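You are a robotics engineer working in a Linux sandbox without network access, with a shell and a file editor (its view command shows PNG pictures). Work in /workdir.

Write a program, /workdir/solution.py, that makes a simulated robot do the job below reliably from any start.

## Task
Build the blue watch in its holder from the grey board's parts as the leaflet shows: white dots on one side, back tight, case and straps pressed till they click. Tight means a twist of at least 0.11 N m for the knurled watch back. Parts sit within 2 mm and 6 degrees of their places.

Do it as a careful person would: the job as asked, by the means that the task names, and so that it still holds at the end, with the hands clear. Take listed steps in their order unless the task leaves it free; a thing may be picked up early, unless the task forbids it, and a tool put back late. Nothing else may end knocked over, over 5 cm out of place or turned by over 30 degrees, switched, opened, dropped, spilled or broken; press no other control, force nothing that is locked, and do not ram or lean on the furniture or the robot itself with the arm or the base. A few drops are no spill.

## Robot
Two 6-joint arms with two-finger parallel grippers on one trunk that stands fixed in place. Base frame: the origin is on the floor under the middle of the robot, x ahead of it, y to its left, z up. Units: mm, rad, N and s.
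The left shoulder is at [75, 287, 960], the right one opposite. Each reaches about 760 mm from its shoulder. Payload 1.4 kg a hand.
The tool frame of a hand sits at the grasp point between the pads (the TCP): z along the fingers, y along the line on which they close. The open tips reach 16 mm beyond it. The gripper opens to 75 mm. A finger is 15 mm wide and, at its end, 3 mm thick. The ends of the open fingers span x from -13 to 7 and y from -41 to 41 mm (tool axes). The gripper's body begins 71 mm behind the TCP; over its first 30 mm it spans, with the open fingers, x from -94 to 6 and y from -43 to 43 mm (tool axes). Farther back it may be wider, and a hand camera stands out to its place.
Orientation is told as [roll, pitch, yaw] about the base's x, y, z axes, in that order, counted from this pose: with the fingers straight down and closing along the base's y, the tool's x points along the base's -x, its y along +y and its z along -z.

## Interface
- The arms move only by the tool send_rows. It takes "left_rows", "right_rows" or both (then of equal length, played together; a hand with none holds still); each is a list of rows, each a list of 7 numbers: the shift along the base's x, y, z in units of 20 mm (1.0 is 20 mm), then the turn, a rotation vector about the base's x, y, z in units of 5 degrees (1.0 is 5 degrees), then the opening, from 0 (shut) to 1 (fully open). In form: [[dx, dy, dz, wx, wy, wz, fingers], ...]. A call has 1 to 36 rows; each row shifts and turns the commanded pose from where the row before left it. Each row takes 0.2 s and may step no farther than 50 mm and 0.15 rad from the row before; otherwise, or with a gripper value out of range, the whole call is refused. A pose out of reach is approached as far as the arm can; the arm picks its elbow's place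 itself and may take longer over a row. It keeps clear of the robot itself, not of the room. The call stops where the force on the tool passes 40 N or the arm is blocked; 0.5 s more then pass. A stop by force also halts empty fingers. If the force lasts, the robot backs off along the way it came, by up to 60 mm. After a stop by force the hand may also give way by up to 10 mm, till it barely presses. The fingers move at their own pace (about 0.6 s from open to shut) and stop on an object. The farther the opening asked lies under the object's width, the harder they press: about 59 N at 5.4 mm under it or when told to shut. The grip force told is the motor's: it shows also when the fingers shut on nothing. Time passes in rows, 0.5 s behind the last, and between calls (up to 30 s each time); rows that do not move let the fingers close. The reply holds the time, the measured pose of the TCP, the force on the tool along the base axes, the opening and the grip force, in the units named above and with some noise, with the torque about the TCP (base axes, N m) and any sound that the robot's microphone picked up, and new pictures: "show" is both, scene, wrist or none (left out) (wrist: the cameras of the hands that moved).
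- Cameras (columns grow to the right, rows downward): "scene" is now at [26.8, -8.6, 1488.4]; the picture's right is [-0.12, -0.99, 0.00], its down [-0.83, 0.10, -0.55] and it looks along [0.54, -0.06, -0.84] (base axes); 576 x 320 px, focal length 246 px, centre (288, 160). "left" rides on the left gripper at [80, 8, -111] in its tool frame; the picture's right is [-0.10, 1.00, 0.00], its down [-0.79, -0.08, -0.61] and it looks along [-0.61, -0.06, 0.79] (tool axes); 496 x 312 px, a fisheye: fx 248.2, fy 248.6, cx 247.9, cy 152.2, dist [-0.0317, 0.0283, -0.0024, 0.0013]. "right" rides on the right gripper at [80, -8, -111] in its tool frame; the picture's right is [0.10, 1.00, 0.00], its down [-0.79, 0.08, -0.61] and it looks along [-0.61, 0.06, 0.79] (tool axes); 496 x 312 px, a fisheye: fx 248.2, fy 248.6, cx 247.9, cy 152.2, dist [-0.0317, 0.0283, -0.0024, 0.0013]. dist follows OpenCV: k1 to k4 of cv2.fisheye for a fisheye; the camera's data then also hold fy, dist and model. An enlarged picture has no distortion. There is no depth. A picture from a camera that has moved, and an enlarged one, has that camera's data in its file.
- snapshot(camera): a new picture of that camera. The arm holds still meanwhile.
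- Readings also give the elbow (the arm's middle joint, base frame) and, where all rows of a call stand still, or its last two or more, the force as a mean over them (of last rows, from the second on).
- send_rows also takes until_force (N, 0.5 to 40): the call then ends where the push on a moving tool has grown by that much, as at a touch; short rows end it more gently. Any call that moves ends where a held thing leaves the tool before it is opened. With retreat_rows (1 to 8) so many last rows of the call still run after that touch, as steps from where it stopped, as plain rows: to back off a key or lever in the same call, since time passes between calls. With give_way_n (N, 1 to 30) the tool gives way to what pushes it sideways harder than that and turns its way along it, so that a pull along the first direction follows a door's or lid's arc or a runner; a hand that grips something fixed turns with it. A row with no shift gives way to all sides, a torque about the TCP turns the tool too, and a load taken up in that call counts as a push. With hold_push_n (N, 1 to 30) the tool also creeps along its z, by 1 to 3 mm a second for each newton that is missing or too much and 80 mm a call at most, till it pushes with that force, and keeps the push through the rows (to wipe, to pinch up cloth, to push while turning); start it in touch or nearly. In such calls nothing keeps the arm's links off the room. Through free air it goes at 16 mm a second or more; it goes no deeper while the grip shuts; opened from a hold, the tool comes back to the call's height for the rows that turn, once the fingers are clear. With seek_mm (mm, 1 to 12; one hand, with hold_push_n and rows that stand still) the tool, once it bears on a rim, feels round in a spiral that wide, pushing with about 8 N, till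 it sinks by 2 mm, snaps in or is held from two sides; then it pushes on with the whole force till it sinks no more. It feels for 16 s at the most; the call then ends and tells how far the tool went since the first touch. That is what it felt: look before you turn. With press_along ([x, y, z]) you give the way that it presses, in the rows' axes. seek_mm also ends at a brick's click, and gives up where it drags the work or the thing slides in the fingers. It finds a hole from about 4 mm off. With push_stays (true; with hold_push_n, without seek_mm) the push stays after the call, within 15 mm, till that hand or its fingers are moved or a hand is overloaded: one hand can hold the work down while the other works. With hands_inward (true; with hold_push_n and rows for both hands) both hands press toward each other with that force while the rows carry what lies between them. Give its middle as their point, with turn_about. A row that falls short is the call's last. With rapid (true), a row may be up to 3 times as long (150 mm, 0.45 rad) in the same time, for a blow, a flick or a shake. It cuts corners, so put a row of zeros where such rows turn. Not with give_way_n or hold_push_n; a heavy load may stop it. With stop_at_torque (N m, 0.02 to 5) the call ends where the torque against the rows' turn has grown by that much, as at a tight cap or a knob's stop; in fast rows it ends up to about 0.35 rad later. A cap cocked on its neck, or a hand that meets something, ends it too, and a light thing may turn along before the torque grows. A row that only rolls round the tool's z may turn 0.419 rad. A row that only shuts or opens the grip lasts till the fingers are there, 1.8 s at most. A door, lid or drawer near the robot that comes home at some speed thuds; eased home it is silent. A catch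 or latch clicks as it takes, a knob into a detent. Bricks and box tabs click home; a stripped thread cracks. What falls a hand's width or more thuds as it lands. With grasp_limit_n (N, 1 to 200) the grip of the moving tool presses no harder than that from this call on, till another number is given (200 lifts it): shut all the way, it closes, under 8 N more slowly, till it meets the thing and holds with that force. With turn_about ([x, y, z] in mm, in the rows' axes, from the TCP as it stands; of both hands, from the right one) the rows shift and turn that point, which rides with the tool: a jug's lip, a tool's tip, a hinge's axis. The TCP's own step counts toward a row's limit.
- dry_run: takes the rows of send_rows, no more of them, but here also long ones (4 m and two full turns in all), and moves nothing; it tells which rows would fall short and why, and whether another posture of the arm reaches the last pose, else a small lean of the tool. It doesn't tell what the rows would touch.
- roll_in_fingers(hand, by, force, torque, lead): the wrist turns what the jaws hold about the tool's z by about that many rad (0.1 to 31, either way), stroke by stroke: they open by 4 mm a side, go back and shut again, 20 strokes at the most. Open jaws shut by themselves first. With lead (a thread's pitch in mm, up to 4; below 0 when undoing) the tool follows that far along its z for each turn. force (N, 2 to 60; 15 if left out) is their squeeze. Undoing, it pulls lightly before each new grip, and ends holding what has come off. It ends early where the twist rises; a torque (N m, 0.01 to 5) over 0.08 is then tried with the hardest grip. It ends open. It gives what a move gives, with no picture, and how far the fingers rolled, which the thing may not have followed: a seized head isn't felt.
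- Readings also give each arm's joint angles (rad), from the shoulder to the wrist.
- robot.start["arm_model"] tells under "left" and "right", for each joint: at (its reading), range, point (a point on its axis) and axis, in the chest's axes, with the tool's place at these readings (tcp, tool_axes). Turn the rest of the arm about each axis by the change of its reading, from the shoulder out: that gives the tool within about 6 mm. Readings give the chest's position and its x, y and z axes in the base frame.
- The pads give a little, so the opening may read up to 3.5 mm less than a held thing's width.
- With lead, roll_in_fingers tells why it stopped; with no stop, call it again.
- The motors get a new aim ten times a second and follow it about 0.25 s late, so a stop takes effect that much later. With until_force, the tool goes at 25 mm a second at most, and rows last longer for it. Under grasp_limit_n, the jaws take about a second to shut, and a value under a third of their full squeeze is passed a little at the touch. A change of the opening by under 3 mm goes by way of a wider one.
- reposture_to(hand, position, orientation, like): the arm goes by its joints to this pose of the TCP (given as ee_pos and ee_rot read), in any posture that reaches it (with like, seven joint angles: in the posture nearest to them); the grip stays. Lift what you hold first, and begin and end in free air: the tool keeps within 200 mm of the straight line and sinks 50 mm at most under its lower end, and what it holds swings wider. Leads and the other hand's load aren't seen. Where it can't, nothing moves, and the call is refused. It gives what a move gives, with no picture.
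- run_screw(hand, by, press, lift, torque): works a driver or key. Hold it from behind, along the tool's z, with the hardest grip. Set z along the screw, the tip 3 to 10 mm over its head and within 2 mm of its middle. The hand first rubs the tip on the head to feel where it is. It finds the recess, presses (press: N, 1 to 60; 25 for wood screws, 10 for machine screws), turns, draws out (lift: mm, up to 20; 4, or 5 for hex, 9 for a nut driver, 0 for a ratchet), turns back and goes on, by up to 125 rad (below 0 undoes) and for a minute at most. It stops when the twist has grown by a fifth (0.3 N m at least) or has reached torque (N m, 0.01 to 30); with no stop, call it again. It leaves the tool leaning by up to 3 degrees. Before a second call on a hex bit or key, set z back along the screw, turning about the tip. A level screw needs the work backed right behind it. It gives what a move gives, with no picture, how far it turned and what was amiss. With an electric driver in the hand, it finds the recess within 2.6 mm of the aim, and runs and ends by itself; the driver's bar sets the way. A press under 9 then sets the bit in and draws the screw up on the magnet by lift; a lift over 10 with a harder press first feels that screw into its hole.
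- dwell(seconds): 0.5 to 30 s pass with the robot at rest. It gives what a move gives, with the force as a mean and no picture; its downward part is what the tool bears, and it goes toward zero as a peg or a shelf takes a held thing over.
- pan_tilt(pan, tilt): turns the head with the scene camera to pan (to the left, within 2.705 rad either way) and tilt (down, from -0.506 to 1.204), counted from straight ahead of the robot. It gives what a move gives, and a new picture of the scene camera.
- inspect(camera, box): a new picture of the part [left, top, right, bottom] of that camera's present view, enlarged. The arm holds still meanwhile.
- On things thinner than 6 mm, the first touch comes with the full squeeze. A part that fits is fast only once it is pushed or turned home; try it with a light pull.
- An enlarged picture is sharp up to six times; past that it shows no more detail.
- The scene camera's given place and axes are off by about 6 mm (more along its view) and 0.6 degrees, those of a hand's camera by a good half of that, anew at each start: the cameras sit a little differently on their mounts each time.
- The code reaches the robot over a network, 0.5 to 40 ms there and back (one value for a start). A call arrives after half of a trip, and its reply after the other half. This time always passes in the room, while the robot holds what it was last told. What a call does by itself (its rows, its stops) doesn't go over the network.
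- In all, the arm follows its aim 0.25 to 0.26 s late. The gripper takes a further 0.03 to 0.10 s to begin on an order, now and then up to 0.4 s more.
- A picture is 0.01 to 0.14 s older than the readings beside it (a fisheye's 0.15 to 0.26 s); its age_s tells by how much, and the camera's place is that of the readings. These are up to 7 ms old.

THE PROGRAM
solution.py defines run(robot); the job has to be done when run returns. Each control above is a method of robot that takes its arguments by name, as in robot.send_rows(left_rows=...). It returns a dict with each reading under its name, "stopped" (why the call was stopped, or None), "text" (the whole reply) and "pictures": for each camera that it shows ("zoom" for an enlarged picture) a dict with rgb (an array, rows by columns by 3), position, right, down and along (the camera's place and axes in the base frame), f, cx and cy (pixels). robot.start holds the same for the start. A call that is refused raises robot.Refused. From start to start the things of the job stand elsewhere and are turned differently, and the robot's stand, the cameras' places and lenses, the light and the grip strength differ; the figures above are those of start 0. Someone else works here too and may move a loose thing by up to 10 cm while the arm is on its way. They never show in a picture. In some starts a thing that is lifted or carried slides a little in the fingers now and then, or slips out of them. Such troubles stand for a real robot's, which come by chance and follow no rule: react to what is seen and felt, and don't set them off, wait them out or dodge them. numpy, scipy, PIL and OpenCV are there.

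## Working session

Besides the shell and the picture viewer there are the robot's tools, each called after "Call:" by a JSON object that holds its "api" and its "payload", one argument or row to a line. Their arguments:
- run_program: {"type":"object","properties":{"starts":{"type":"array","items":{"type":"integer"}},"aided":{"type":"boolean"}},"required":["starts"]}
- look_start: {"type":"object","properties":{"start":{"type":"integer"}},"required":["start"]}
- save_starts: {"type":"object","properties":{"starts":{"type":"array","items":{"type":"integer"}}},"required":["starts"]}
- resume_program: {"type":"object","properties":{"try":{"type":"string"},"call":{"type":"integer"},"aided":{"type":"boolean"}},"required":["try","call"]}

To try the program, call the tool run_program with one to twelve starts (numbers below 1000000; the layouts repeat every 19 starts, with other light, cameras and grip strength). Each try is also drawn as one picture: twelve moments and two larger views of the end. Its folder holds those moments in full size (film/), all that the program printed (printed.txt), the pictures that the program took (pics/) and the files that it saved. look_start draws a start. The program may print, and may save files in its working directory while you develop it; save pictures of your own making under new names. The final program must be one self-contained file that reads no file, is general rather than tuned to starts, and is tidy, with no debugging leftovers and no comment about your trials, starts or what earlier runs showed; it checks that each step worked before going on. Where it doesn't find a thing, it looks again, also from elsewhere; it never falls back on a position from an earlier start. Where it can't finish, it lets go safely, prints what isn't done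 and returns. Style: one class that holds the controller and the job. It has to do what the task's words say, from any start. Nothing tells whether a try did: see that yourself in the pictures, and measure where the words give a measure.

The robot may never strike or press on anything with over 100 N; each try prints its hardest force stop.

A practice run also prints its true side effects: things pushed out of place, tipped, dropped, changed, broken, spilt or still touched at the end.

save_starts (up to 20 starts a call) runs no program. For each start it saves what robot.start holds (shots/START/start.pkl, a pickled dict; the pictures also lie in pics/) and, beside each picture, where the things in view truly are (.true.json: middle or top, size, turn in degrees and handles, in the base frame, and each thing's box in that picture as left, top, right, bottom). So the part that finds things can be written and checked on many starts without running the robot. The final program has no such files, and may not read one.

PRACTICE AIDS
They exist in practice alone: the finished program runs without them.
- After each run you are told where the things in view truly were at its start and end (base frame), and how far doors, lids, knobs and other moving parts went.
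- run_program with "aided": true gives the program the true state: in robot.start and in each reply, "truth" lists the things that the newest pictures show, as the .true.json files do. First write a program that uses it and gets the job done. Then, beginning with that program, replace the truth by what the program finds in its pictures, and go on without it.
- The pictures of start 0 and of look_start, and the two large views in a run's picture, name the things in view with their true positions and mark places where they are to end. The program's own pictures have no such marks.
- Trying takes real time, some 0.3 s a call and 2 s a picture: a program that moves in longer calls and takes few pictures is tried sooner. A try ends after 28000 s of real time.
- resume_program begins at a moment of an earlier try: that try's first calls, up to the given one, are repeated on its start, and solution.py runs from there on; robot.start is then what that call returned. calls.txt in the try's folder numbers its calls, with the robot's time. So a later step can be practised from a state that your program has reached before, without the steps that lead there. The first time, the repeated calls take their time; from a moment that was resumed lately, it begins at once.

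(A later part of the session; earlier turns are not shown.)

```bash
cd /workdir && cat src/a_geometry.py src/c_vision.py
```

```text
"""Builds the blue watch in its holder.

The scene camera finds the things roughly. The right hand brings each part to a spot that both
arms reach, and the left hand puts it into the holder. All fine work is steered by fitting the
known outlines of holder, parts and fingers to enlarged pictures of the hand cameras.
Lengths are in mm. Poses are 4 x 4 matrices; a thing's frame sits in the middle of its underside.
"""
from types import SimpleNamespace

import cv2
import numpy as np
from numpy.linalg import inv, norm
from scipy.optimize import least_squares
from scipy.spatial.transform import Rotation


# ---------------------------------------------------------------------------------- geometry

def pose(place=(0, 0, 0), yaw=0.0, pitch=0.0, roll=0.0):
    """A pose from a place and angles in degrees."""
    matrix = np.eye(4)
    matrix[:3, :3] = Rotation.from_euler('xyz', [roll, pitch, yaw], degrees=True).as_matrix()
    matrix[:3, 3] = place
    return matrix


def from_twist(twist):
    matrix = np.eye(4)
    matrix[:3, :3] = Rotation.from_rotvec(twist[3:]).as_matrix()
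    matrix[:3, 3] = twist[:3]
    return matrix


def difference(goal, start):
    """The shift and the rotation vector, in base axes, that lead from one pose to another."""
    turn = Rotation.from_matrix(goal[:3, :3] @ start[:3, :3].T).as_rotvec()
    return np.r_[goal[:3, 3] - start[:3, 3], turn]


def apply(matrix, points):
    return points @ np.swapaxes(matrix[..., :3, :3], -1, -2) + matrix[..., None, :3, 3]


def raised(matrix, height):
    return pose((0, 0, height)) @ matrix


def yaw_of(matrix):
    return np.degrees(np.arctan2(matrix[1, 0], matrix[0, 0]))


def tilt_of(matrix):
    return np.degrees(np.arccos(np.clip(matrix[2, 2], -1, 1)))


def levelled(matrix):
    return pose(matrix[:3, 3], yaw_of(matrix))


def lattice(*axes):
    return np.stack(np.meshgrid(*axes, indexing='ij'), -1).reshape(-1, len(axes)).astype(float)


def spread(reach, step):
    """Evenly spaced values from -reach to reach, zero among them."""
    count = int(round(reach / step))
    return np.arange(-count, count + 1) * step


# -------------------------------------------------------------------------------- kinematics

DOWN = pose(pitch=180)                      # the tool with its fingers straight down
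ARM_BASE = {'left': np.array([60.0, 300, 960]), 'right': np.array([60.0, -300, 960])}
SHOULDER, UPPER_ARM, FOREARM, ELBOW_BEND, WRIST = 20.0, 264.0, 252.2, 0.241, 74.0
WRIST_TO_TCP = np.array([44.0, 0, 166.4])
WRIST_LIMITS = np.array([1.536, 1.536, 2.059])

NO_ERROR = np.zeros(6)                      # how an arm stands off its readings: a shift, and offsets of the wrist joints


def forward(hand, q, error=NO_ERROR):
    """The tool's pose for the joints (azimuth, shoulder, elbow, wrist pitch, roll and yaw)."""
    q = q + np.r_[0, 0, 0, error[3:]]
    pitch, forearm = q[1] + q[2] + q[3] - np.pi, q[1] + q[2] - ELBOW_BEND
    out = SHOULDER + UPPER_ARM * np.sin(q[1]) + FOREARM * np.sin(forearm) - WRIST * np.sin(pitch)
    up = UPPER_ARM * np.cos(q[1]) + FOREARM * np.cos(forearm) - WRIST * np.cos(pitch)
    wrist = from_twist(np.r_[out, 0, up, Rotation.from_euler('YXZ', [pitch, q[4], q[5]]).as_rotvec()])
    return pose(ARM_BASE[hand] + error[:3], np.degrees(q[0])) @ wrist @ DOWN @ pose(WRIST_TO_TCP)


def inverse(hand, tools, error=NO_ERROR, reserve=0.0):
    """The joints for one or many tool poses, and by how much the arm could stretch farther.

    The joints leave the arm at least a reserve to stretch, even if they then fall short.
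    """
    axes = tools[..., :3, :3]
    x, y, z = np.moveaxis(tools[..., :3, 3] - axes @ WRIST_TO_TCP - ARM_BASE[hand] - error[:3], -1, 0)
    azimuth = np.arctan2(y, x)
    cos, sin = np.cos(azimuth)[..., None], np.sin(azimuth)[..., None]
    axes = axes @ DOWN[:3, :3]
    ahead, across = cos * axes[..., 0, :] + sin * axes[..., 1, :], cos * axes[..., 1, :] - sin * axes[..., 0, :]
    pitch = np.arctan2(ahead[..., 2], axes[..., 2, 2])
    roll, yaw = -np.arcsin(across[..., 2]), np.arctan2(across[..., 0], across[..., 1])
    out, up = np.hypot(x, y) - SHOULDER + WRIST * np.sin(pitch), z + WRIST * np.cos(pitch)
    spare = UPPER_ARM + FOREARM - np.hypot(out, up)
    span = UPPER_ARM + FOREARM - np.maximum(spare, reserve)
    bend = np.arccos(np.clip((span ** 2 - UPPER_ARM ** 2 - FOREARM ** 2) / (2 * UPPER_ARM * FOREARM), -1, 1))
    shoulder = np.arctan2(out, up) - np.arctan2(FOREARM * np.sin(bend), UPPER_ARM + FOREARM * np.cos(bend))
    elbow = bend + ELBOW_BEND
    q = np.stack([azimuth, shoulder, elbow, pitch + np.pi - shoulder - elbow, roll, yaw], -1)
    return q - np.r_[0, 0, 0, error[3:]], spare


# ------------------------------------------------------------------------------------ vision

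def ramp(value, low, high):
    return np.clip((value - low) / (high - low), 0, 1)


def camera_pose(picture):
    matrix = np.eye(4)
    matrix[:3, :3] = Rotation.from_matrix(np.c_[picture['right'], picture['down'], picture['along']]).as_matrix()
    matrix[:3, 3] = picture['position']
    return matrix


def make_view(picture, camera, gloom):
    """An enlarged picture with the pose of its camera. Gloom is the brightness under which colours fade."""
    image = picture['rgb'].astype(np.float32)
    return SimpleNamespace(image=image, smooth=cv2.GaussianBlur(image, (0, 0), 0.7), camera=camera, f=picture['f'],
                           centre=np.array([picture['cx'], picture['cy']]) - 0.5,
                           clear=np.ones(image.shape[:2], np.uint8), gloom=gloom, maps={})


def project(view, points):
    """The pixels of points that are given in the camera's frame."""
    return view.centre + view.f * points[..., :2] / np.maximum(points[..., 2:], 1)


def pixels_per_mm(view, where):
    return view.f / norm(where[:3, 3] - view.camera[:3, 3])


def colour_map(image, colour, gloom):
    """How well each pixel shows a colour, from 0 to 1."""
    r, g, b = cv2.split(image)
    top, bottom = np.maximum(np.maximum(r, g), b), np.minimum(np.minimum(r, g), b)
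    if colour == 'blue':
        return ramp((b - r) / (b + r + gloom), 0.15, 0.35)
    if colour == 'orange':
        lit = ramp((r - g) / (r + g + 15), 0.18, 0.26) * ramp(r - g, 40, 70)
        return np.maximum(lit, ramp((r - g) / (r + g + gloom), 0.3, 0.38))
    if colour == 'yellow':
        depth, hue = (g - b) / (g + b + gloom), g / (r + 1)
        faint = ramp(depth, 0.1, 0.22) * ramp(hue, 0.68, 0.76) * ramp(g, 40, 80)
        return np.maximum(faint, ramp(depth, 0.42, 0.55) * ramp(hue, 0.5, 0.6))
    if colour == 'amber':
        return ramp((r - b) / (r + b + gloom), 0.2, 0.4) * ramp(g / (r + 1), 0.5, 0.6)
    if colour == 'pale':
        return ramp(bottom / (top + 1), 0.45, 0.6) * ramp(top / gloom, 3.3, 5.3)
    if colour == 'black':
        return 1 - ramp(top, 40, 70)
    return ramp(1 - top / (cv2.dilate(top, np.ones((7, 7))) + 1), 0.05, 0.3)


def feature_map(view, kind, blur):
    """A colour map, or for 'edges' each pixel's edge direction as a vector of twice its angle."""
    blur = max(0.7, round(blur * 2) / 2)
    if (kind, blur) not in view.maps:
        if kind == 'edges':
            image = cv2.GaussianBlur(view.image, (0, 0), blur) * (blur / 8)
            gx, gy = cv2.Sobel(image, -1, 1, 0), cv2.Sobel(image, -1, 0, 1)
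            xx, xy, yy = (gx * gx).sum(2), (gx * gy).sum(2), (gy * gy).sum(2)
            found = np.dstack([xx - yy, 2 * xy]) * (view.clear / (xx + yy + 0.6 * view.gloom))[..., None]
        else:
            found = cv2.GaussianBlur(colour_map(view.smooth, kind, view.gloom) * view.clear, (0, 0), blur)
        view.maps[kind, blur] = found
    return view.maps[kind, blur]


def unhidden(view, thing, where, points, others):
    """Which of a thing's points neither it nor the other things hide."""
    seen = ~shadowed(thing.solids, (inv(where) @ view.camera)[:3, 3], points, -0.08)
    for other, place in others:
        seen &= ~shadowed(other.solids, (inv(place) @ view.camera)[:3, 3], apply(inv(place) @ where, points), 0.3)
    return seen


def in_picture(view, pixels):
    height, width = view.clear.shape
    column, row = np.round(pixels).astype(int).T
    inside = (column > 4) & (column < width - 5) & (row > 4) & (row < height - 5)
    return inside & (view.clear[np.clip(row, 0, height - 1), np.clip(column, 0, width - 1)] > 0)


def edge_pixels(view, to_camera, edges):
    """The pixels of edge points and the edges' normals there."""
    pixels = project(view, apply(to_camera, edges[:, :3]))
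    way = project(view, apply(to_camera, edges[:, :3] + 0.1 * edges[:, 3:])) - pixels
    return pixels, way[:, ::-1] * (-1, 1) / (norm(way, axis=1, keepdims=True) + 1e-9)


def scan(view, thing, where, shifts, grain, others=()):
    """Scores a thing at a pose under many shifts: up to 1 for its edges and 1 for its colours.

    Under small shifts only the points in the picture count, otherwise all that face the camera.
    """
    to_camera = inv(view.camera) @ where
    moves = (shifts @ view.camera[:3, :3]).T.astype(np.float32)
    blur = 0.4 * grain * pixels_per_mm(view, where)

    def counted(points):
        seen = unhidden(view, thing, where, points, others)
        return seen & in_picture(view, project(view, apply(to_camera, points))) if shifts.max() < 16 else seen

    def sample(kind, points):
        x, y, z = apply(to_camera, points).T.astype(np.float32)[:, :, None] + moves[:, None]
        z = np.float32(view.f) / np.maximum(z, 1)
        column, row = view.centre.astype(np.float32)
        return cv2.remap(feature_map(view, kind, blur), x * z + column, y * z + row, cv2.INTER_LINEAR)

    scores = np.zeros(len(shifts))
    edges = thing.edges[counted(thing.edges[:, :3])]
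    edges = edges if len(shifts) == 1 else thinned(edges, 200 if len(shifts) < 3000 else 100)
    if len(edges) > 15:
        x, y = edge_pixels(view, to_camera, edges)[1].T.astype(np.float32)
        found = sample('edges', edges[:, :3])
        scores += ((x * x - y * y) @ found[..., 0] + 2 * x * y @ found[..., 1]) / len(edges)
    for weight, colour, points in thing.paints:
        points = points[counted(points)]
        if weight and len(points):
            scores += weight * sample(colour, points).mean(0)
    return scores


def nearest_edges(view, pixels, normals, window):
    """How far along each normal the likeliest edge lies, and a weight for its strength."""
    steps = np.arange(-window - 2.0, window + 3)
    profile = 0
    for aside in (-1.5, 0, 1.5):
        at = (pixels + aside * normals[:, ::-1] * (1, -1))[:, None] + steps[:, None] * normals[:, None]
        profile += cv2.remap(view.smooth, at.astype(np.float32), None, cv2.INTER_LINEAR, borderMode=cv2.BORDER_REPLICATE)
    slope = norm(profile[:, 2:] - profile[:, :-2], axis=2) / 3
    before, peak, after, steps = slope[:, :-2], slope[:, 1:-1], slope[:, 2:], steps[2:-2]
    weight = ((peak >= before) & (peak > after) & (peak > 4)) * peak / (peak + 15)
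    best = np.arange(len(pixels)), (weight * np.exp(-0.5 * (steps / (0.8 * window)) ** 2)).argmax(1)
    fraction = 0.5 * (before - after)[best] / np.minimum((before - 2 * peak + after)[best], -1e-6)
    return steps[best[1]] + np.clip(fraction, -0.5, 0.5), weight[best]


def edge_misses(view, where, edges, window):
    """A row for each edge point in the picture: how its pixel moves with the pose, its miss, strength and scale."""
    to_camera, window = inv(view.camera) @ where, max(2, int(window * pixels_per_mm(view, where)))
    pixels, normals = edge_pixels(view, to_camera, edges)
    seen = in_picture(view, pixels)
    if seen.sum() < 15:
        return np.zeros((0, 9))
    points, pixels, normals = edges[seen, :3], pixels[seen], normals[seen]
    slopes = np.stack([((project(view, apply(to_camera, points + step)) - pixels) * normals).sum(1) * 100
                       for step in np.eye(3) / 100], 1)
    miss, strength = nearest_edges(view, pixels, normals, window)
    return np.c_[slopes, np.cross(points, slopes), miss, strength, np.full(len(miss), max(0.35 * window, 0.7))]


def fit(views, thing, where, doubt, others=(), windows=(1.5, 1.0, 0.6, 0.4, 0.3)):
    """Moves a pose onto the pictures' edges. Doubt is how far it may be off: 3 lengths, 3 angles in degrees."""
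    prior = np.diag(1 / (np.array(doubt) * ([1] * 3 + [np.pi / 180] * 3)) ** 2)
    total = np.zeros(6)
    for window in windows:
        visible = [thing.edges[unhidden(view, thing, where, thing.edges[:, :3], others)] for view in views]
        for _ in range(2):
            rows = np.vstack([edge_misses(view, where, edges, window) for view, edges in zip(views, visible)])
            slopes, (miss, strength, scale), change = rows[:, :6], rows[:, 6:].T, np.zeros(6)
            for _ in range(6):
                weights = 0.5 * strength / (1 + ((miss - slopes @ change) / scale) ** 2) ** 2
                change = np.linalg.solve(slopes.T * weights @ slopes + prior, slopes.T * weights @ miss - prior @ total)
            where, total = where @ from_twist(change), total + change
    return where


def agreement(views, thing, where, others=()):
    return np.mean([scan(view, thing, where, np.zeros((1, 3)), 0.5, others)[0] for view in views])


def better(*findings):
    return max(findings, key=lambda finding: finding[1])


def search(views, thing, guesses, reach, doubt, others=(), tries=3):
    """The best pose within reach of the guesses, which differ in turn or height, and its score."""
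    reach = np.broadcast_to(reach, 2)
    grain = max(np.sqrt(reach.prod()) / 80, min(reach.min() / 20, thing.size / 25), 0.5 / pixels_per_mm(views[0], guesses[0]), 0.4)
    shifts = lattice(spread(reach[0], grain), spread(reach[1], grain), [0])
    if reach.min() > 40:
        nearby = SimpleNamespace(solids=[], edges=thing.edges[:0],
                                 paints=[(1, thing.paints[0][1], lattice(spread(18, 6), spread(18, 6), [4]))])
        shifts = shifts[scan(views[0], nearby, guesses[0], shifts, grain) > 0.03]
        if len(shifts) < 2:
            return guesses[0], 0.0
    scores = np.array([sum(scan(view, thing, guess, shifts, grain, others) for view in views) for guess in guesses])
    best = guesses[0], 0.0
    for _ in range(tries):
        index, shift = np.unravel_index(scores.argmax(), scores.shape)
        where = pose(shifts[shift]) @ guesses[index]
        alike = [norm(guess[:3, :3] - where[:3, :3]) < 0.8 and abs(guess[2, 3] - where[2, 3]) < 1.9 for guess in guesses]
        scores[np.ix_(alike, norm(shifts - shifts[shift], axis=1) < thing.size / 8)] = -np.inf
        where = fit(views, thing, where, doubt, others, [w for w in (2.5 * grain, 1.5 * grain, grain) if w > 1.5])
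        where = fit(views, thing, where, doubt, others)
        best = better(best, (where, agreement(views, thing, where, others)))
    return best


def finger_shift(view, tool, width):
    """By how much, in tool axes, the camera sits off its assumed place, and the share of outline found."""
    edges = np.vstack([along_lines(list(zip(line, line[1:])), 1.0) for line in on_fingers(FINGER_OUTLINE, width)])
    fingers = SimpleNamespace(solids=[], edges=edges, paints=[])
    shifts = lattice(*[spread(10.5, 0.75)] * 3) @ tool[:3, :3].T
    where = pose(shifts[scan(view, fingers, tool, shifts, 1.0).argmax()]) @ tool
    where = fit([view], fingers, where, (3, 3, 3, 0.01, 0.01, 0.01), windows=(1.0, 0.6, 0.4, 0.4))
    return (inv(where) @ tool)[:3, 3], agreement([view], fingers, where)


def mask(view, where, points):
    """Leaves out of a picture what some points of a thing enclose."""
    pixels = project(view, apply(inv(view.camera) @ where, points.reshape(-1, 3)))
    cv2.fillConvexPoly(view.clear, cv2.convexHull(np.clip(np.round(pixels), -9999, 9999).astype(np.int32)), 0)


def mask_fingers(view, tool, width):
    for sections in on_fingers(FINGER_SECTIONS, width):
        mask(view, tool, sections[:2])
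        mask(view, tool, sections[1:])
    view.clear = cv2.erode(view.clear, np.ones((7, 7), np.uint8))
```

```bash
cd /workdir && cat src/b_shapes.py; cat hooks.py; cat x0.py; cat mk.sh; cat ed.py
```

```text
# ------------------------------------------------------------------------------------ shapes

def box(x, y, z, edges='tbv', colour=None):
    """A block over three ranges. Its edges that show: t(op), b(ottom), v(ertical)."""
    low, high = np.sort(np.array([x, y, z], float), 1).T
    return SimpleNamespace(radius=None, low=low, high=high, edges=edges, colour=colour)


def tube(radius, z, bore=0.0, at=(0, 0), edges='tbi', colour=None):
    """An upright cylinder. Its circles that show: t(op), b(ottom), i and j (the bore's top and bottom)."""
    at = np.array(at, float)
    return SimpleNamespace(radius=radius, bore=bore, at=at, low=np.r_[at - radius, z[0]],
                           high=np.r_[at + radius, z[1]], edges=edges, colour=colour)


def distance(solids, points):
    """How far points lie outside a group of solids; below zero inside."""
    nearest = np.full(points.shape[:-1], np.inf)
    for solid in solids:
        gaps = np.maximum(solid.low - points, points - solid.high)
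        if solid.radius:
            gaps[..., 0] = norm(points[..., :2] - solid.at, axis=-1) - solid.radius
            gaps[..., 1] = solid.bore - solid.radius - gaps[..., 0] if solid.bore else -np.inf
        nearest = np.minimum(nearest, norm(np.maximum(gaps, 0), axis=-1) + np.minimum(gaps.max(-1), 0))
    return nearest


def shadowed(solids, eye, points, margin):
    """Which points the solids, grown by a margin, hide from the eye."""
    rays = eye - points + 1e-9
    hidden = np.zeros(len(points), bool)
    for solid in solids:
        if solid.high[2] - solid.low[2] < 0.3:
            continue
        a, b = (solid.low - margin - points) / rays, (solid.high + margin - points) / rays
        enter, leave = np.maximum(np.minimum(a, b).max(1), 0), np.minimum(np.maximum(a, b).min(1), 1)
        hit = leave > enter
        if solid.radius:
            start, way = points[:, :2] - solid.at, rays[:, :2]
            closest = np.clip(-(start * way).sum(1) / (way * way).sum(1), enter, leave)
            r0, r1, r2 = (norm(start + t[:, None] * way, axis=1) for t in (closest, enter, leave))
            hit &= (r0 < solid.radius + margin) & (np.maximum(r1, r2) > solid.bore - margin)
        hidden |= hit
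    return hidden


def along_lines(lines, step):
    """Points along pairs of ends, each followed by its direction."""
    rows = [np.zeros((0, 6))]
    for a, b in np.array(lines, float):
        count = max(1, int(norm(b - a) / step))
        share = (np.arange(count)[:, None] + 0.5) / count
        rows.append(np.c_[a + share * (b - a), np.tile((b - a) / norm(b - a), (count, 1))])
    return np.vstack(rows)


def edge_points(solid, step):
    (x0, y0, z0), (x1, y1, z1) = solid.low, solid.high
    if solid.radius:
        circles = dict(t=(solid.radius, z1), b=(solid.radius, z0), i=(solid.bore, z1), j=(solid.bore, z0))
        rows = [np.zeros((0, 6))]
        for r, z in (circles[edge] for edge in solid.edges if circles[edge][0]):
            a = np.linspace(0, 2 * np.pi, max(16, int(2 * np.pi * r / step)), endpoint=False)
            rows.append(np.c_[solid.at + r * np.c_[np.cos(a), np.sin(a)], a * 0 + z, -np.sin(a), np.cos(a), a * 0])
        return np.vstack(rows)
    corners = [(x0, y0), (x1, y0), (x1, y1), (x0, y1)]
    lines = []
    for a, b in zip(corners, corners[1:] + corners[:1]):
        kinds = dict(t=(a + (z1,), b + (z1,)), b=(a + (z0,), b + (z0,)), v=(a + (z0,), a + (z1,)))
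        lines += [kinds[edge] for edge in solid.edges]
    return along_lines(lines, step)


def thinned(rows, count):
    return rows[np.unique(np.linspace(0, len(rows) - 1, count).astype(int))] if len(rows) else rows


def shape(colour, solids, step=1.0, marks=(), contrast=0.5, turns=True):
    """A rigid thing with the points at which it shows edges and colours.

    Each of its paints is a weight, a colour and points. Its own colour counts for it on its top
    faces and, by the given contrast, against it on the ground around it. Marks tell its ends apart.
    Sure is the score at which it cannot be mistaken; a pale thing is mistaken more easily.
    """
    low, high = np.min([s.low for s in solids], 0), np.max([s.high for s in solids], 0)
    border = 0.1 * (high - low)[:2].min()
    spots = lattice(*(np.linspace(a - 2 * border, b + 2 * border, 67) for a, b in zip(low[:2], high[:2])), [0])
    gap, coloured = np.full(len(spots), np.inf), np.zeros(len(spots), bool)
    for solid in sorted(solids, key=lambda s: s.high[2]):
        outside = distance([solid], np.c_[spots[:, :2], np.full(len(spots), solid.high[2])])
        coloured[outside <= 0], spots[outside <= 0, 2] = solid.colour is None, solid.high[2]
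        gap = np.minimum(gap, outside)
    around = (gap > border) & (gap < 2 * border)
    paints = [(1.0, colour, thinned(spots[coloured], 61)), (-contrast, colour, thinned(spots[around], 41))]
    paints += [(weight, name, np.array([place], float)) for weight, name, place in marks]
    return SimpleNamespace(solids=solids, edges=np.vstack([edge_points(s, step) for s in solids]), paints=paints,
                           low=low, high=high, size=(high - low)[:2].max(), turns=turns, sure=1.65 if colour == 'pale' else 1.35)


def strap(length, extras, marks):
    """A strap's frame sits in its slot, and it runs along -y."""
    return shape('blue', [box((-9.95, 9.95), (-5.85, 6.05), (0, 4.4)), box((-9.34, 9.34), (-length, -6.6), (0, 3), 't'),
                          box((-5.22, 5.22), (-2.2, 2.2), (4.4, 4.41), 't', 'other')] + extras, marks=marks)


def knurled_back(z, colour=None):
    return [tube(18, (z, z + 2.4), edges='', colour=colour), tube(20.68, (z + 2.56, z + 6.09), edges='tb', colour=colour),
            tube(19.52, (z + 6.09, z + 7), edges='t', colour=colour), tube(12.95, (z + 7, z + 7.01), edges='t', colour=colour)]


ENDS = (-1, 1)
CORNERS = [(x, y) for x in ENDS for y in ENDS]
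HOLES = np.arange(7) * 7 - 85.95
CASE = [tube(20.17, (4.19, 11.86), 18.57), tube(19.4, (0, 4.19), 18.57, edges=''),
        tube(18.57, (0, 1.32), 13.09, edges='i'), tube(13.09, (0, 1.22), edges='', colour='other'),
        tube(2.01, (9.54, 9.56), at=(0, -22.62), edges='t', colour='other'),
        *(box((-9.92, 9.92), (19.3 * y, 25.39 * y), (5.23, 9.54)) for y in ENDS),
        *(box((-7.95, 7.95), (25.39 * y, 35.38 * y), (4.45, 5.97)) for y in ENDS),
        *(box((-4.6, 4.6), (30.56 * y, 33.58 * y), (5.97, 10.43), 't', 'other') for y in ENDS)]
SHAPES = {
    'holder': shape('pale', [
        box((-34.63, 34.63), (-124, 124), (-1.7, 10.3), 't'), tube(27.03, (10.3, 13.44), edges='t'),
        tube(4.94, (10.3, 10.4), 3.56, (-22.1, -60.25), 'ti', 'other'),
        *(tube(2.93, (13.44, 15.7), at=(17.21 * x, 17.21 * y), edges='b') for x, y in CORNERS),
        *(tube(1.75, (15.7, 17.03), at=(17.21 * x, 17.21 * y), edges='t') for x, y in CORNERS),
        *(tube(1.6, (13.44, 24.2), at=(11.9 * x, 22.7 * y), edges='') for x, y in CORNERS),
        *(box((-5.98, 5.98), (23.5 * y, 35.38 * y), (10.3, 19.17), 'tv') for y in ENDS),
        *(box((-5.43, 5.43), (40 * y, 119.4 * y), (10.3, 21.2)) for y in ENDS)], 1.5,
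        [(0.1, 'dark', (-22.1 + 3 * x, -60.25 + 3 * y, 10.3)) for x, y in CORNERS]),
    'board': shape('pale', [
        box((-95, 95), (-125, 125), (0, 6), 't'), box((-93, -84), (28, 123), (6, 6.1), 't'),
        tube(12.5, (6, 14), at=(55.7, 0), edges='tb', colour='other')], 2.5, [(0.3, 'black', (55.7, 0, 14))]),
    'leaflet': shape('pale', [box((0, 325), (-210, 210), (-1, 0), 't')], 8.0),
    'bezel': shape('orange', [tube(21.02, (0.2, 4.94), 19.67), tube(19.67, (0, 0.7), 15.43, edges='i'),
                              tube(15.43, (0, 0.6), edges='', colour='other')], turns=False),
    'case': shape('blue', CASE, marks=[(0.15, 'pale', (0, -22.62, 9.6)), (-0.15, 'pale', (0, 22.62, 9.6))]),
    'display': shape('pale', [
        tube(17.52, (2.3, 3.3), edges='t'), tube(16, (0, 2.3), edges=''),
        box((-5.46, 7.92), (-13.09, 7.42), (3.3, 7.89), 't'), box((-6.36, 8.58), (7.42, 13.71), (3.3, 7.89), 't', 'other'),
        tube(3.8, (3.3, 7.69), at=(-10.77, -0.95), edges='t', colour='other'),
        *(tube(0.9, (3.3, 3.32), at=pad, edges='t', colour='other') for pad in ((-13, 5.66), (-7.67, 7.32)))],
        marks=[(0.1, 'amber', (x, 10.5, 7.9)) for x in (-3, 1, 5)], contrast=0.0),
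    'ring': shape('yellow', [tube(17.54, (0, 4.25), 15.93, edges='tbij')], turns=False),
    'back': shape('pale', knurled_back(0), contrast=0.0, turns=False),
    'closed case': shape('blue', CASE + knurled_back(9.56, 'other')),
    'buckle strap': strap(61.53, [tube(1.95, (3, 3.02), at=(0, -10.07), edges='t', colour='other'),
                                  box((-11.02, 11.02), (-74.26, -61.53), (0, 3.05), 't', 'other')],
                          [(0.15, 'pale', (0, -10.07, 3)), (-0.3, 'blue', (0, -70, 3))]),
    'holed strap': strap(99.64, [tube(1.21, (3, 3.02), at=(0, y), edges='t', colour='other') for y in HOLES],
                         [(0.08, 'dark', (0, y, 3)) for y in HOLES] + [(0.2, 'dark', (0, 0, 4.4))]),
}

# One finger's outline as its camera sees it, and three sections through the finger, in tool axes
# with y counted from the pad.
FINGER_OUTLINE = np.array([(7, 15.8, -31.2), (6.8, 7.66, -11.3), (6.7, 2.97, 15.2), (6.5, 1.75, 16.6),
                           (6, 0, 16), (-4.8, 0, 15.85), (-26.8, 0, -11)])
FINGER_SECTIONS = np.array([[(x, y, z) for x in (back, 6.5) for y in (0, thickness)]
                            for back, thickness, z in ((-4.8, 3, 16), (-27, 7.7, -11), (-76, 32, -71))])


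def on_fingers(points, width):
    """Points of one finger, mirrored onto both at this opening."""
    points = points + (0, width / 2, 0)
    return np.stack([points * (1, -1, 1), points])



# ============ dev hooks
import pickle, os, time, sys, traceback, builtins
np.set_printoptions(suppress=True, linewidth=200, precision=2)
LOG = open('dev.txt', 'w'); NPIC = [0]; TRUTH = {}; DEEP = False; T0 = time.time()
def log(*a): builtins.print(*a, file=LOG, flush=True)
MISHAPS = [0, 3]; LIMIT = [2500]
class Abort(Exception): pass
def print(*a):
    builtins.print(*a); log('PRINT', *a); MISHAPS[0] += a[0].startswith('Looking')
    if MISHAPS[0] >= MISHAPS[1]: raise Abort
def fmt(M): return f'{M[:3, 3].round(2)} rpy{Rotation.from_matrix(M[:3, :3]).as_euler("xyz", degrees=True).round(1)}'
def draw(view, thing, where, others, col=(0, 255, 0)):
    if not hasattr(view, 'im'): view.im = np.clip(255 * (view.image / 255.)**.8, 0, 255).astype('u1'); NPIC[0] += 1; view.n = NPIC[0]; view.rec = []
    e = thing.edges[unhidden(view, thing, where, thing.edges[:, :3], others)]
    uv = project(view, apply(inv(view.camera) @ where, e[:, :3]))
    for u in uv[in_picture(view, uv)]: cv2.circle(view.im, tuple(np.round(u * 16).astype(int)), 6, col, -1, cv2.LINE_AA, 4)
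    os.makedirs('v', exist_ok=True); cv2.imwrite(f'v/{view.n:03}.jpg', view.im[:, :, ::-1], [1, 92])
NAMES = {id(v): k for k, v in SHAPES.items()}
_search = search
def search(views, thing, guesses, reach, doubt, others=(), tries=3):
    t = time.time(); where, score = _search(views, thing, guesses, reach, doubt, others, tries); t = time.time() - t
    for view in views:
        draw(view, thing, where, others, (0, 255, 0) if NAMES.get(id(thing)) not in ('holder', 'board') else (255, 0, 255))
        view.rec.append(dict(name=NAMES.get(id(thing)), where=where, camera=view.camera.copy(), guesses=guesses, reach=reach, doubt=doubt, tries=tries, score=score, others=[(NAMES.get(id(o)), w) for o, w in others]))
        pickle.dump(dict(image=view.image.astype('u1'), f=view.f, centre=view.centre, clear=view.clear, rec=view.rec), open(f'v/{view.n:03}.pkl', 'wb'))
    log(f'   {[v.n for v in views]} search {NAMES.get(id(thing))} n={len(guesses)} r={reach} score {score:.2f} {fmt(where)} moved {(where - guesses[len(guesses) // 2])[:3, 3].round(2)} {t:.1f}s')
    return where, score
_finger_shift = finger_shift
def finger_shift(*a): r = _finger_shift(*a); log('   fingers', r[0], round(r[1], 2)); return r
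class Spy:
    def __init__(s, robot): s.r = robot; s.start = robot.start; s.Refused = robot.Refused; s.n = 0
    def __getattr__(s, k):
        def f(**kw):
            o = getattr(s.r, k)(**kw); s.n += 1
            if (o.get('t') or 0) > LIMIT[0]: raise Abort
            for t in o.get('truth') or []:
                if isinstance(t, dict): TRUTH[t['name']] = (s.n, t.get('centre'), t.get('yaw'), t.get('tilt'))
            snd = {a: b for a, b in o.items() if not a.startswith(('left_', 'right_', 'chest', 'head pan', 'left joints', 'right joints')) and a not in ('stopped', 'text', 't', 'pictures', 'truth')}
            if k in ('inspect', 'snapshot') and 'heard' not in o: return o
            snd = {a[:40]: str(b)[:90] for a, b in snd.items()}
            if 'stop_at_torque' in kw: log('  twist', o['left_ft_torque'], o['left_width'], o['left_grasp_force'])
            if o.get('stopped') or snd or k not in ('send_rows', 'inspect', 'pan_tilt'): log(f'  call {s.n} {k} t={o.get("t")}', 'stopped:', str(o.get('stopped'))[:120], snd, o.get('left_wrist_force'))
            return o
        return f
TN = {'holder': 'watch holder', 'board': 'watch kit board', 'bezel': 'orange bezel', 'case': 'blue watch case', 'display': 'round display board', 'ring': 'yellow retaining ring', 'back': 'knurled watch back', 'buckle strap': 'buckle strap', 'holed strap': 'holed strap'}
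def traced(name):
    f = getattr(WatchBuilder, name)
    def g(self, *a, **k):
        n0 = self.robot.n
        if name not in ('settle', 'see_watch', 'let_go', 'plan'): log(f'{name}', *[x if isinstance(x, str) else round(x, 1) for x in a if isinstance(x, (str, int, float))], f'@call {n0} t={self.reply["t"]} real {time.time() - T0:.0f}')
        if name == 'let_go': t0 = self.tool(self.held.hand); hand = self.held.hand; log('  release', fmt(t0 @ self.held.pose), 'F', self.push(hand))
        r = f(self, *a, **k)
        if name == 'let_go': log('  moved in release', (difference(self.tool(hand), t0) * [1, 1, 1, 57, 57, 57]).round(1))
        if name == 'see_watch': log('  seen', rel(self, a[0]) if self.held else '', 'case', fmt(self.case_shift))
        if name == 'settle' and a[2] < 1.6 and self.robot.n > n0: at = pose(a[5] if len(a) > 5 else (0, 0, 16)); log(f'  settle {r} in {self.robot.n - n0}: miss {difference(a[1] @ at, self.tool(a[0]) @ at) * [1, 1, 1, 57, 57, 57]} F {self.push(a[0])}')
        if name == 'take': log('  held', fmt(self.held.pose), 'w', self.reply[self.held.hand + '_width'], self.reply[self.held.hand + '_grasp_force'], 'tool', fmt(self.tool(self.held.hand) @ DOWN), 'true', TRUTH.get(TN[a[1]]))
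        if name == 'calibrate': log('  errors', self.errors[a[0]] * [1, 1, 1, 57.3, 57.3, 57.3], 'mount', self.mounts[a[0]][:3, 3])
        if name == 'stroke': log('  turned', round(r), {k: TRUTH.get(TN[k], [0])[1:] for k in ('holder', 'case', 'display', 'back')})
        if name in ('screw', 'withdraw', 'mount'): log('  TRUTH', {k: TRUTH.get(TN[k]) for k in ['holder'] + self.built})
        if name == 'plan': log('  plan', a[0], round(r[1], 1))
        if name == 'examine': log('  RESULT', r[1], (difference(r[0], self.seat(a[0])) * [1, 1, 1, 57, 57, 57]).round(1), 'true', TRUTH.get(TN[a[0]]))
        if name in ('press', 'nudge'):
            if DEEP: self.send('left', [np.zeros(6)] * 2); self.see_watch(a[0], 8)
            log('  clicked', self.clicked, 'F', self.reply['left_wrist_force'], 'tip', fmt(inv(self.seat(a[0])) @ self.tool('left') @ pose((.6, 0, 16)) @ DOWN))
        return r
    setattr(WatchBuilder, name, g)
for n in 'survey spot calibrate take put_down drop_in examine nudge see_watch settle let_go press screw stroke withdraw plan mount'.split(): traced(n)
def rel(b, name):
    d = difference(b.tool('left') @ b.held.pose, b.seat(name)); return d * [1, 1, 1, 57.3, 57.3, 57.3]
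def shot(b, tag, cam='left', centre=None, radius=45):
    c = b.places['holder'][:3, 3] + (0, 0, 20) if centre is None else centre
    v = b.scene_view(c, 96) if cam == 'scene' else b.hand_view(cam, c, radius)
    NPIC[0] += 1; os.makedirs('v', exist_ok=True); v.n = NPIC[0]; v.im = np.clip(255 * (v.image / 255.)**.7, 0, 255).astype('u1'); v.rec = [dict(name='holder', where=b.places['holder'], camera=v.camera.copy())]
    cv2.imwrite(f'v/{v.n:03}.jpg', v.im[:, :, ::-1], [1, 92]); pickle.dump(dict(image=v.image.astype('u1'), f=v.f, centre=v.centre, clear=v.clear, rec=v.rec), open(f'v/{v.n:03}.pkl', 'wb')); log(f'   [{v.n}] shot {tag}')
    return v
def views(b, tag, far=False):
    c = b.places['holder'][:3, 3] + (0, 0, 22); b.openings['left'] = 75.
    for yaw, lean, back, up in ((-90, 0, 0, 40), (-90, -30, 25, 50), (-10, -20, 15, 45), (60, -20, 15, 45), (60, 10, 0, 40)):
        b.travel('left', pose(c - back * pose(yaw=yaw)[:3, 0] + (0, 0, up), yaw, lean) @ DOWN); b.send('left', [np.zeros(6)] * 2)
        v = shot(b, tag, radius=105 if far else 55); b.register('left', 'holder', v, 12, 2.5)
_follow = WatchBuilder.follow; JL = open('joints.txt', 'w')
def follow(self, hand, path, *a, **k):
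    q = self.joints(hand); r0 = np.delete(self.reply[hand + '_joint angles'], 2); _follow(self, hand, path, *a, **k); r1 = np.delete(self.reply[hand + '_joint angles'], 2)
    builtins.print(self.robot.n, hand[0], *(f'{x * 1000:.1f}' for x in np.r_[path[-1] - q, (r1 - r0) * ([-1, 1, 1, 1, 1, 1] if hand == 'left' else [1, 1, 1, 1, -1, -1])]), *self.reply[hand + '_wrist_force'], *self.reply[hand + '_ee_pos'], file=JL, flush=True)
WatchBuilder.follow = follow
def run(robot):
    try: WatchBuilder(Spy(robot)).build()
    except Abort: builtins.print('dev abort'); log('ABORT')

#!/bin/bash
# ./mk.sh x.py : dev build ; ./mk.sh : final build
cd /workdir
if [ -n "$1" ]; then cat src/[a-z]_*.py hooks.py "$1" > solution.py; else cat src/[a-z]_*.py > solution.py; fi
python3 -m py_compile solution.py
def sub(path, old, new, n=1):
    path={'A':'src/a_geometry.py','B':'src/b_shapes.py','C':'src/c_vision.py','D':'src/d_job.py'}.get(path,path)
    s=open(path).read(); assert s.count(old)>=1, old; assert n==0 or s.count(old)==n, (old, s.count(old)); open(path,'w').write(s.replace(old,new))
```

```bash
cd /workdir && cat s.sh f.sh t28.py; python3 t28.py 'runs/040_start*' buckle holed | cut -c1-220
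```

```text
#!/bin/bash
# s.sh run [from-regex] [n lines] : compact log
grep -vE 'search|shot|plan |  fingers|errors|^calibrate|^survey|moved in|TRUTH|settle|  seen|^mount' runs/$1/dev.txt | awk -v p="${2:-.}" '$0~p{f=1} f' | head -${3:-60} | sed -E 's/ +/ /g; s/stopped: //; s/\[ /[/g' | cut -c1-${4:-190}
#!/bin/bash
# f.sh run from-regex n : full log
awk -v p="$2" '$0~p{f=1} f' runs/$1/dev.txt | grep -vE "${4:-xxxx}" | head -${3:-40} | sed -E 's/ +/ /g; s/stopped: //; s/\[ /[/g' | cut -c1-190
import re,glob,sys,collections
# per part: hover rounds, last seen miss, first RESULT
for part in sys.argv[2:]:
  print('==',part)
  for d in sorted(glob.glob(sys.argv[1])):
    L=open(d+'/dev.txt').read().split('\n')
    for i,l in enumerate(L):
        if l.startswith('drop_in '+part):
            seen=[]; res=''
            for m in L[i+1:]:
                if m.startswith('  seen ['): seen.append(re.sub(r' +',' ',m[7:m.index('case')]).replace('[ ','['))
                if m.startswith(('  RESULT','PRINT','mount')): res=re.sub(r' +',' ',m.split('true')[0])[:60]; break
            print(d[9:].replace('start',''),len(seen),'minz',min([float(s.strip('[] ').split()[2]) for s in seen]+[99]),' '.join(seen[-1].split()[:3]) if seen else '',res)
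== buckle
11 5 minz 6.29 [-0.29 0.15 6.87  RESULT True [ 0.1 0.6 1.8 0.6 -0.1 -1.9] 
12 3 minz 6.46 [0.17 -0.08 6.46  RESULT True [-0. 0.5 1.7 0.3 -0.5 0.6] 
13 4 minz 5.76 [0.13 0.02 6.5  RESULT True [-0.2 0.2 1.3 0.6 0.1 -1.9] 
16 6 minz 5.6 [-0.13 -0.23 8.12  RESULT True [-0.2 0.7 1.7 0.8 -0. -0.5] 
17 6 minz 6.21 [0.03 0.36 6.83  RESULT True [-0.3 0.1 1.4 0.6 -0.1 0.7] 
18 5 minz 6.57 [0.23 -0.16 6.57  RESULT True [-0.3 0.6 1. -0. -0.3 -1.7] 
3 3 minz 6.13 [-0.17 0.34 6.13  RESULT True [-0.4 -0.2 1.2 0.7 -0. 0.2] 
6 3 minz 6.04 [-0.11 0.14 6.04  RESULT True [ 0.1 0.7 1.4 0.5 -0.2 0.2] 
7 9 minz 6.54 [0.12 -0.21 6.54  RESULT True [-0.1 0.2 1.4 0.7 -0.1 -1.7] 
9 4 minz 6.33 [-0.01 0.42 7.68  RESULT True [-0.1 0.3 1.5 0.8 -0.1 -1. ] 
== holed
11 3 minz 7.01 [-0.09 -0.16 7.01  RESULT False [-0.2 -1.8 2.6 -0.7 -0.3 0.4] 
11 3 minz 6.59 [-0.13 -0.3 6.59  RESULT True [-0.1 0.1 1.8 -0.3 0.1 1.1] 
12 6 minz 6.04 [0.05 0.2 7.88  RESULT True [-0. -0.1 1.6 -1.4 -0.4 1.3] 
13 10 minz 3.88 [0.05 -0.32 7.41  RESULT True [-0.2 -0.1 1.8 -0.9 0.2 -0.2] 
17 8 minz 7.23 [-0.13 -0.21 7.87  RESULT False [-1.7 -3.7 4.3 -3.4 -0.9 -0.7] 
17 12 minz 6.43 [-0.03 0.25 7.14  RESULT False [-0.1 -2.4 4.4 -2.4 -1.1 0.8] 
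17 3 minz 6.78 [-0.12 -0.05 6.78  RESULT False [-0.2 -0.4 3.4 -1.5 -0.6 -2. ] 
17 14 minz 6.22 [-0.53 0.14 8.39  RESULT False [ 0.7 -2.1 4.4 -3. -1. -0.1] 
17 3 minz 6.17 [-0.21 0.27 6.17  RESULT True [-0.4 -0.1 1.8 -0.4 -0.3 0.1] 
18 8 minz 6.44 [-0.02 0.4 6.97  RESULT True [ 0.7 1.1 1. -0.5 0.2 -1.2] 
3 3 minz 7.72 [0.18 0.32 7.8  RESULT True [-0.1 0. 1.8 -0.5 -0.4 0.5] 
6 2 minz 6.27 [-0.3 -0.15 6.27  RESULT True [ 0.1 -0.2 1.6 -0.7 -0.3 0.8] 
7 15 minz 5.38 [0.43 -0.75 7.92  RESULT True [-0.3 -0.1 1.8 -0.4 -0.1 -0.6] 
9 3 minz 5.52 [-0.09 -0.22 5.72  RESULT False [-0.6 -0.5 2.9 -1. -0.3 -0.6] 
9 1 minz 22.65 [1.01 5.23 22.65 PRINT Looking again, since the holed strap slipped out of th
9 17 minz 5.54 [0.57 3.31 7.91 PRINT Looking again, since the holed strap does not come to 
```

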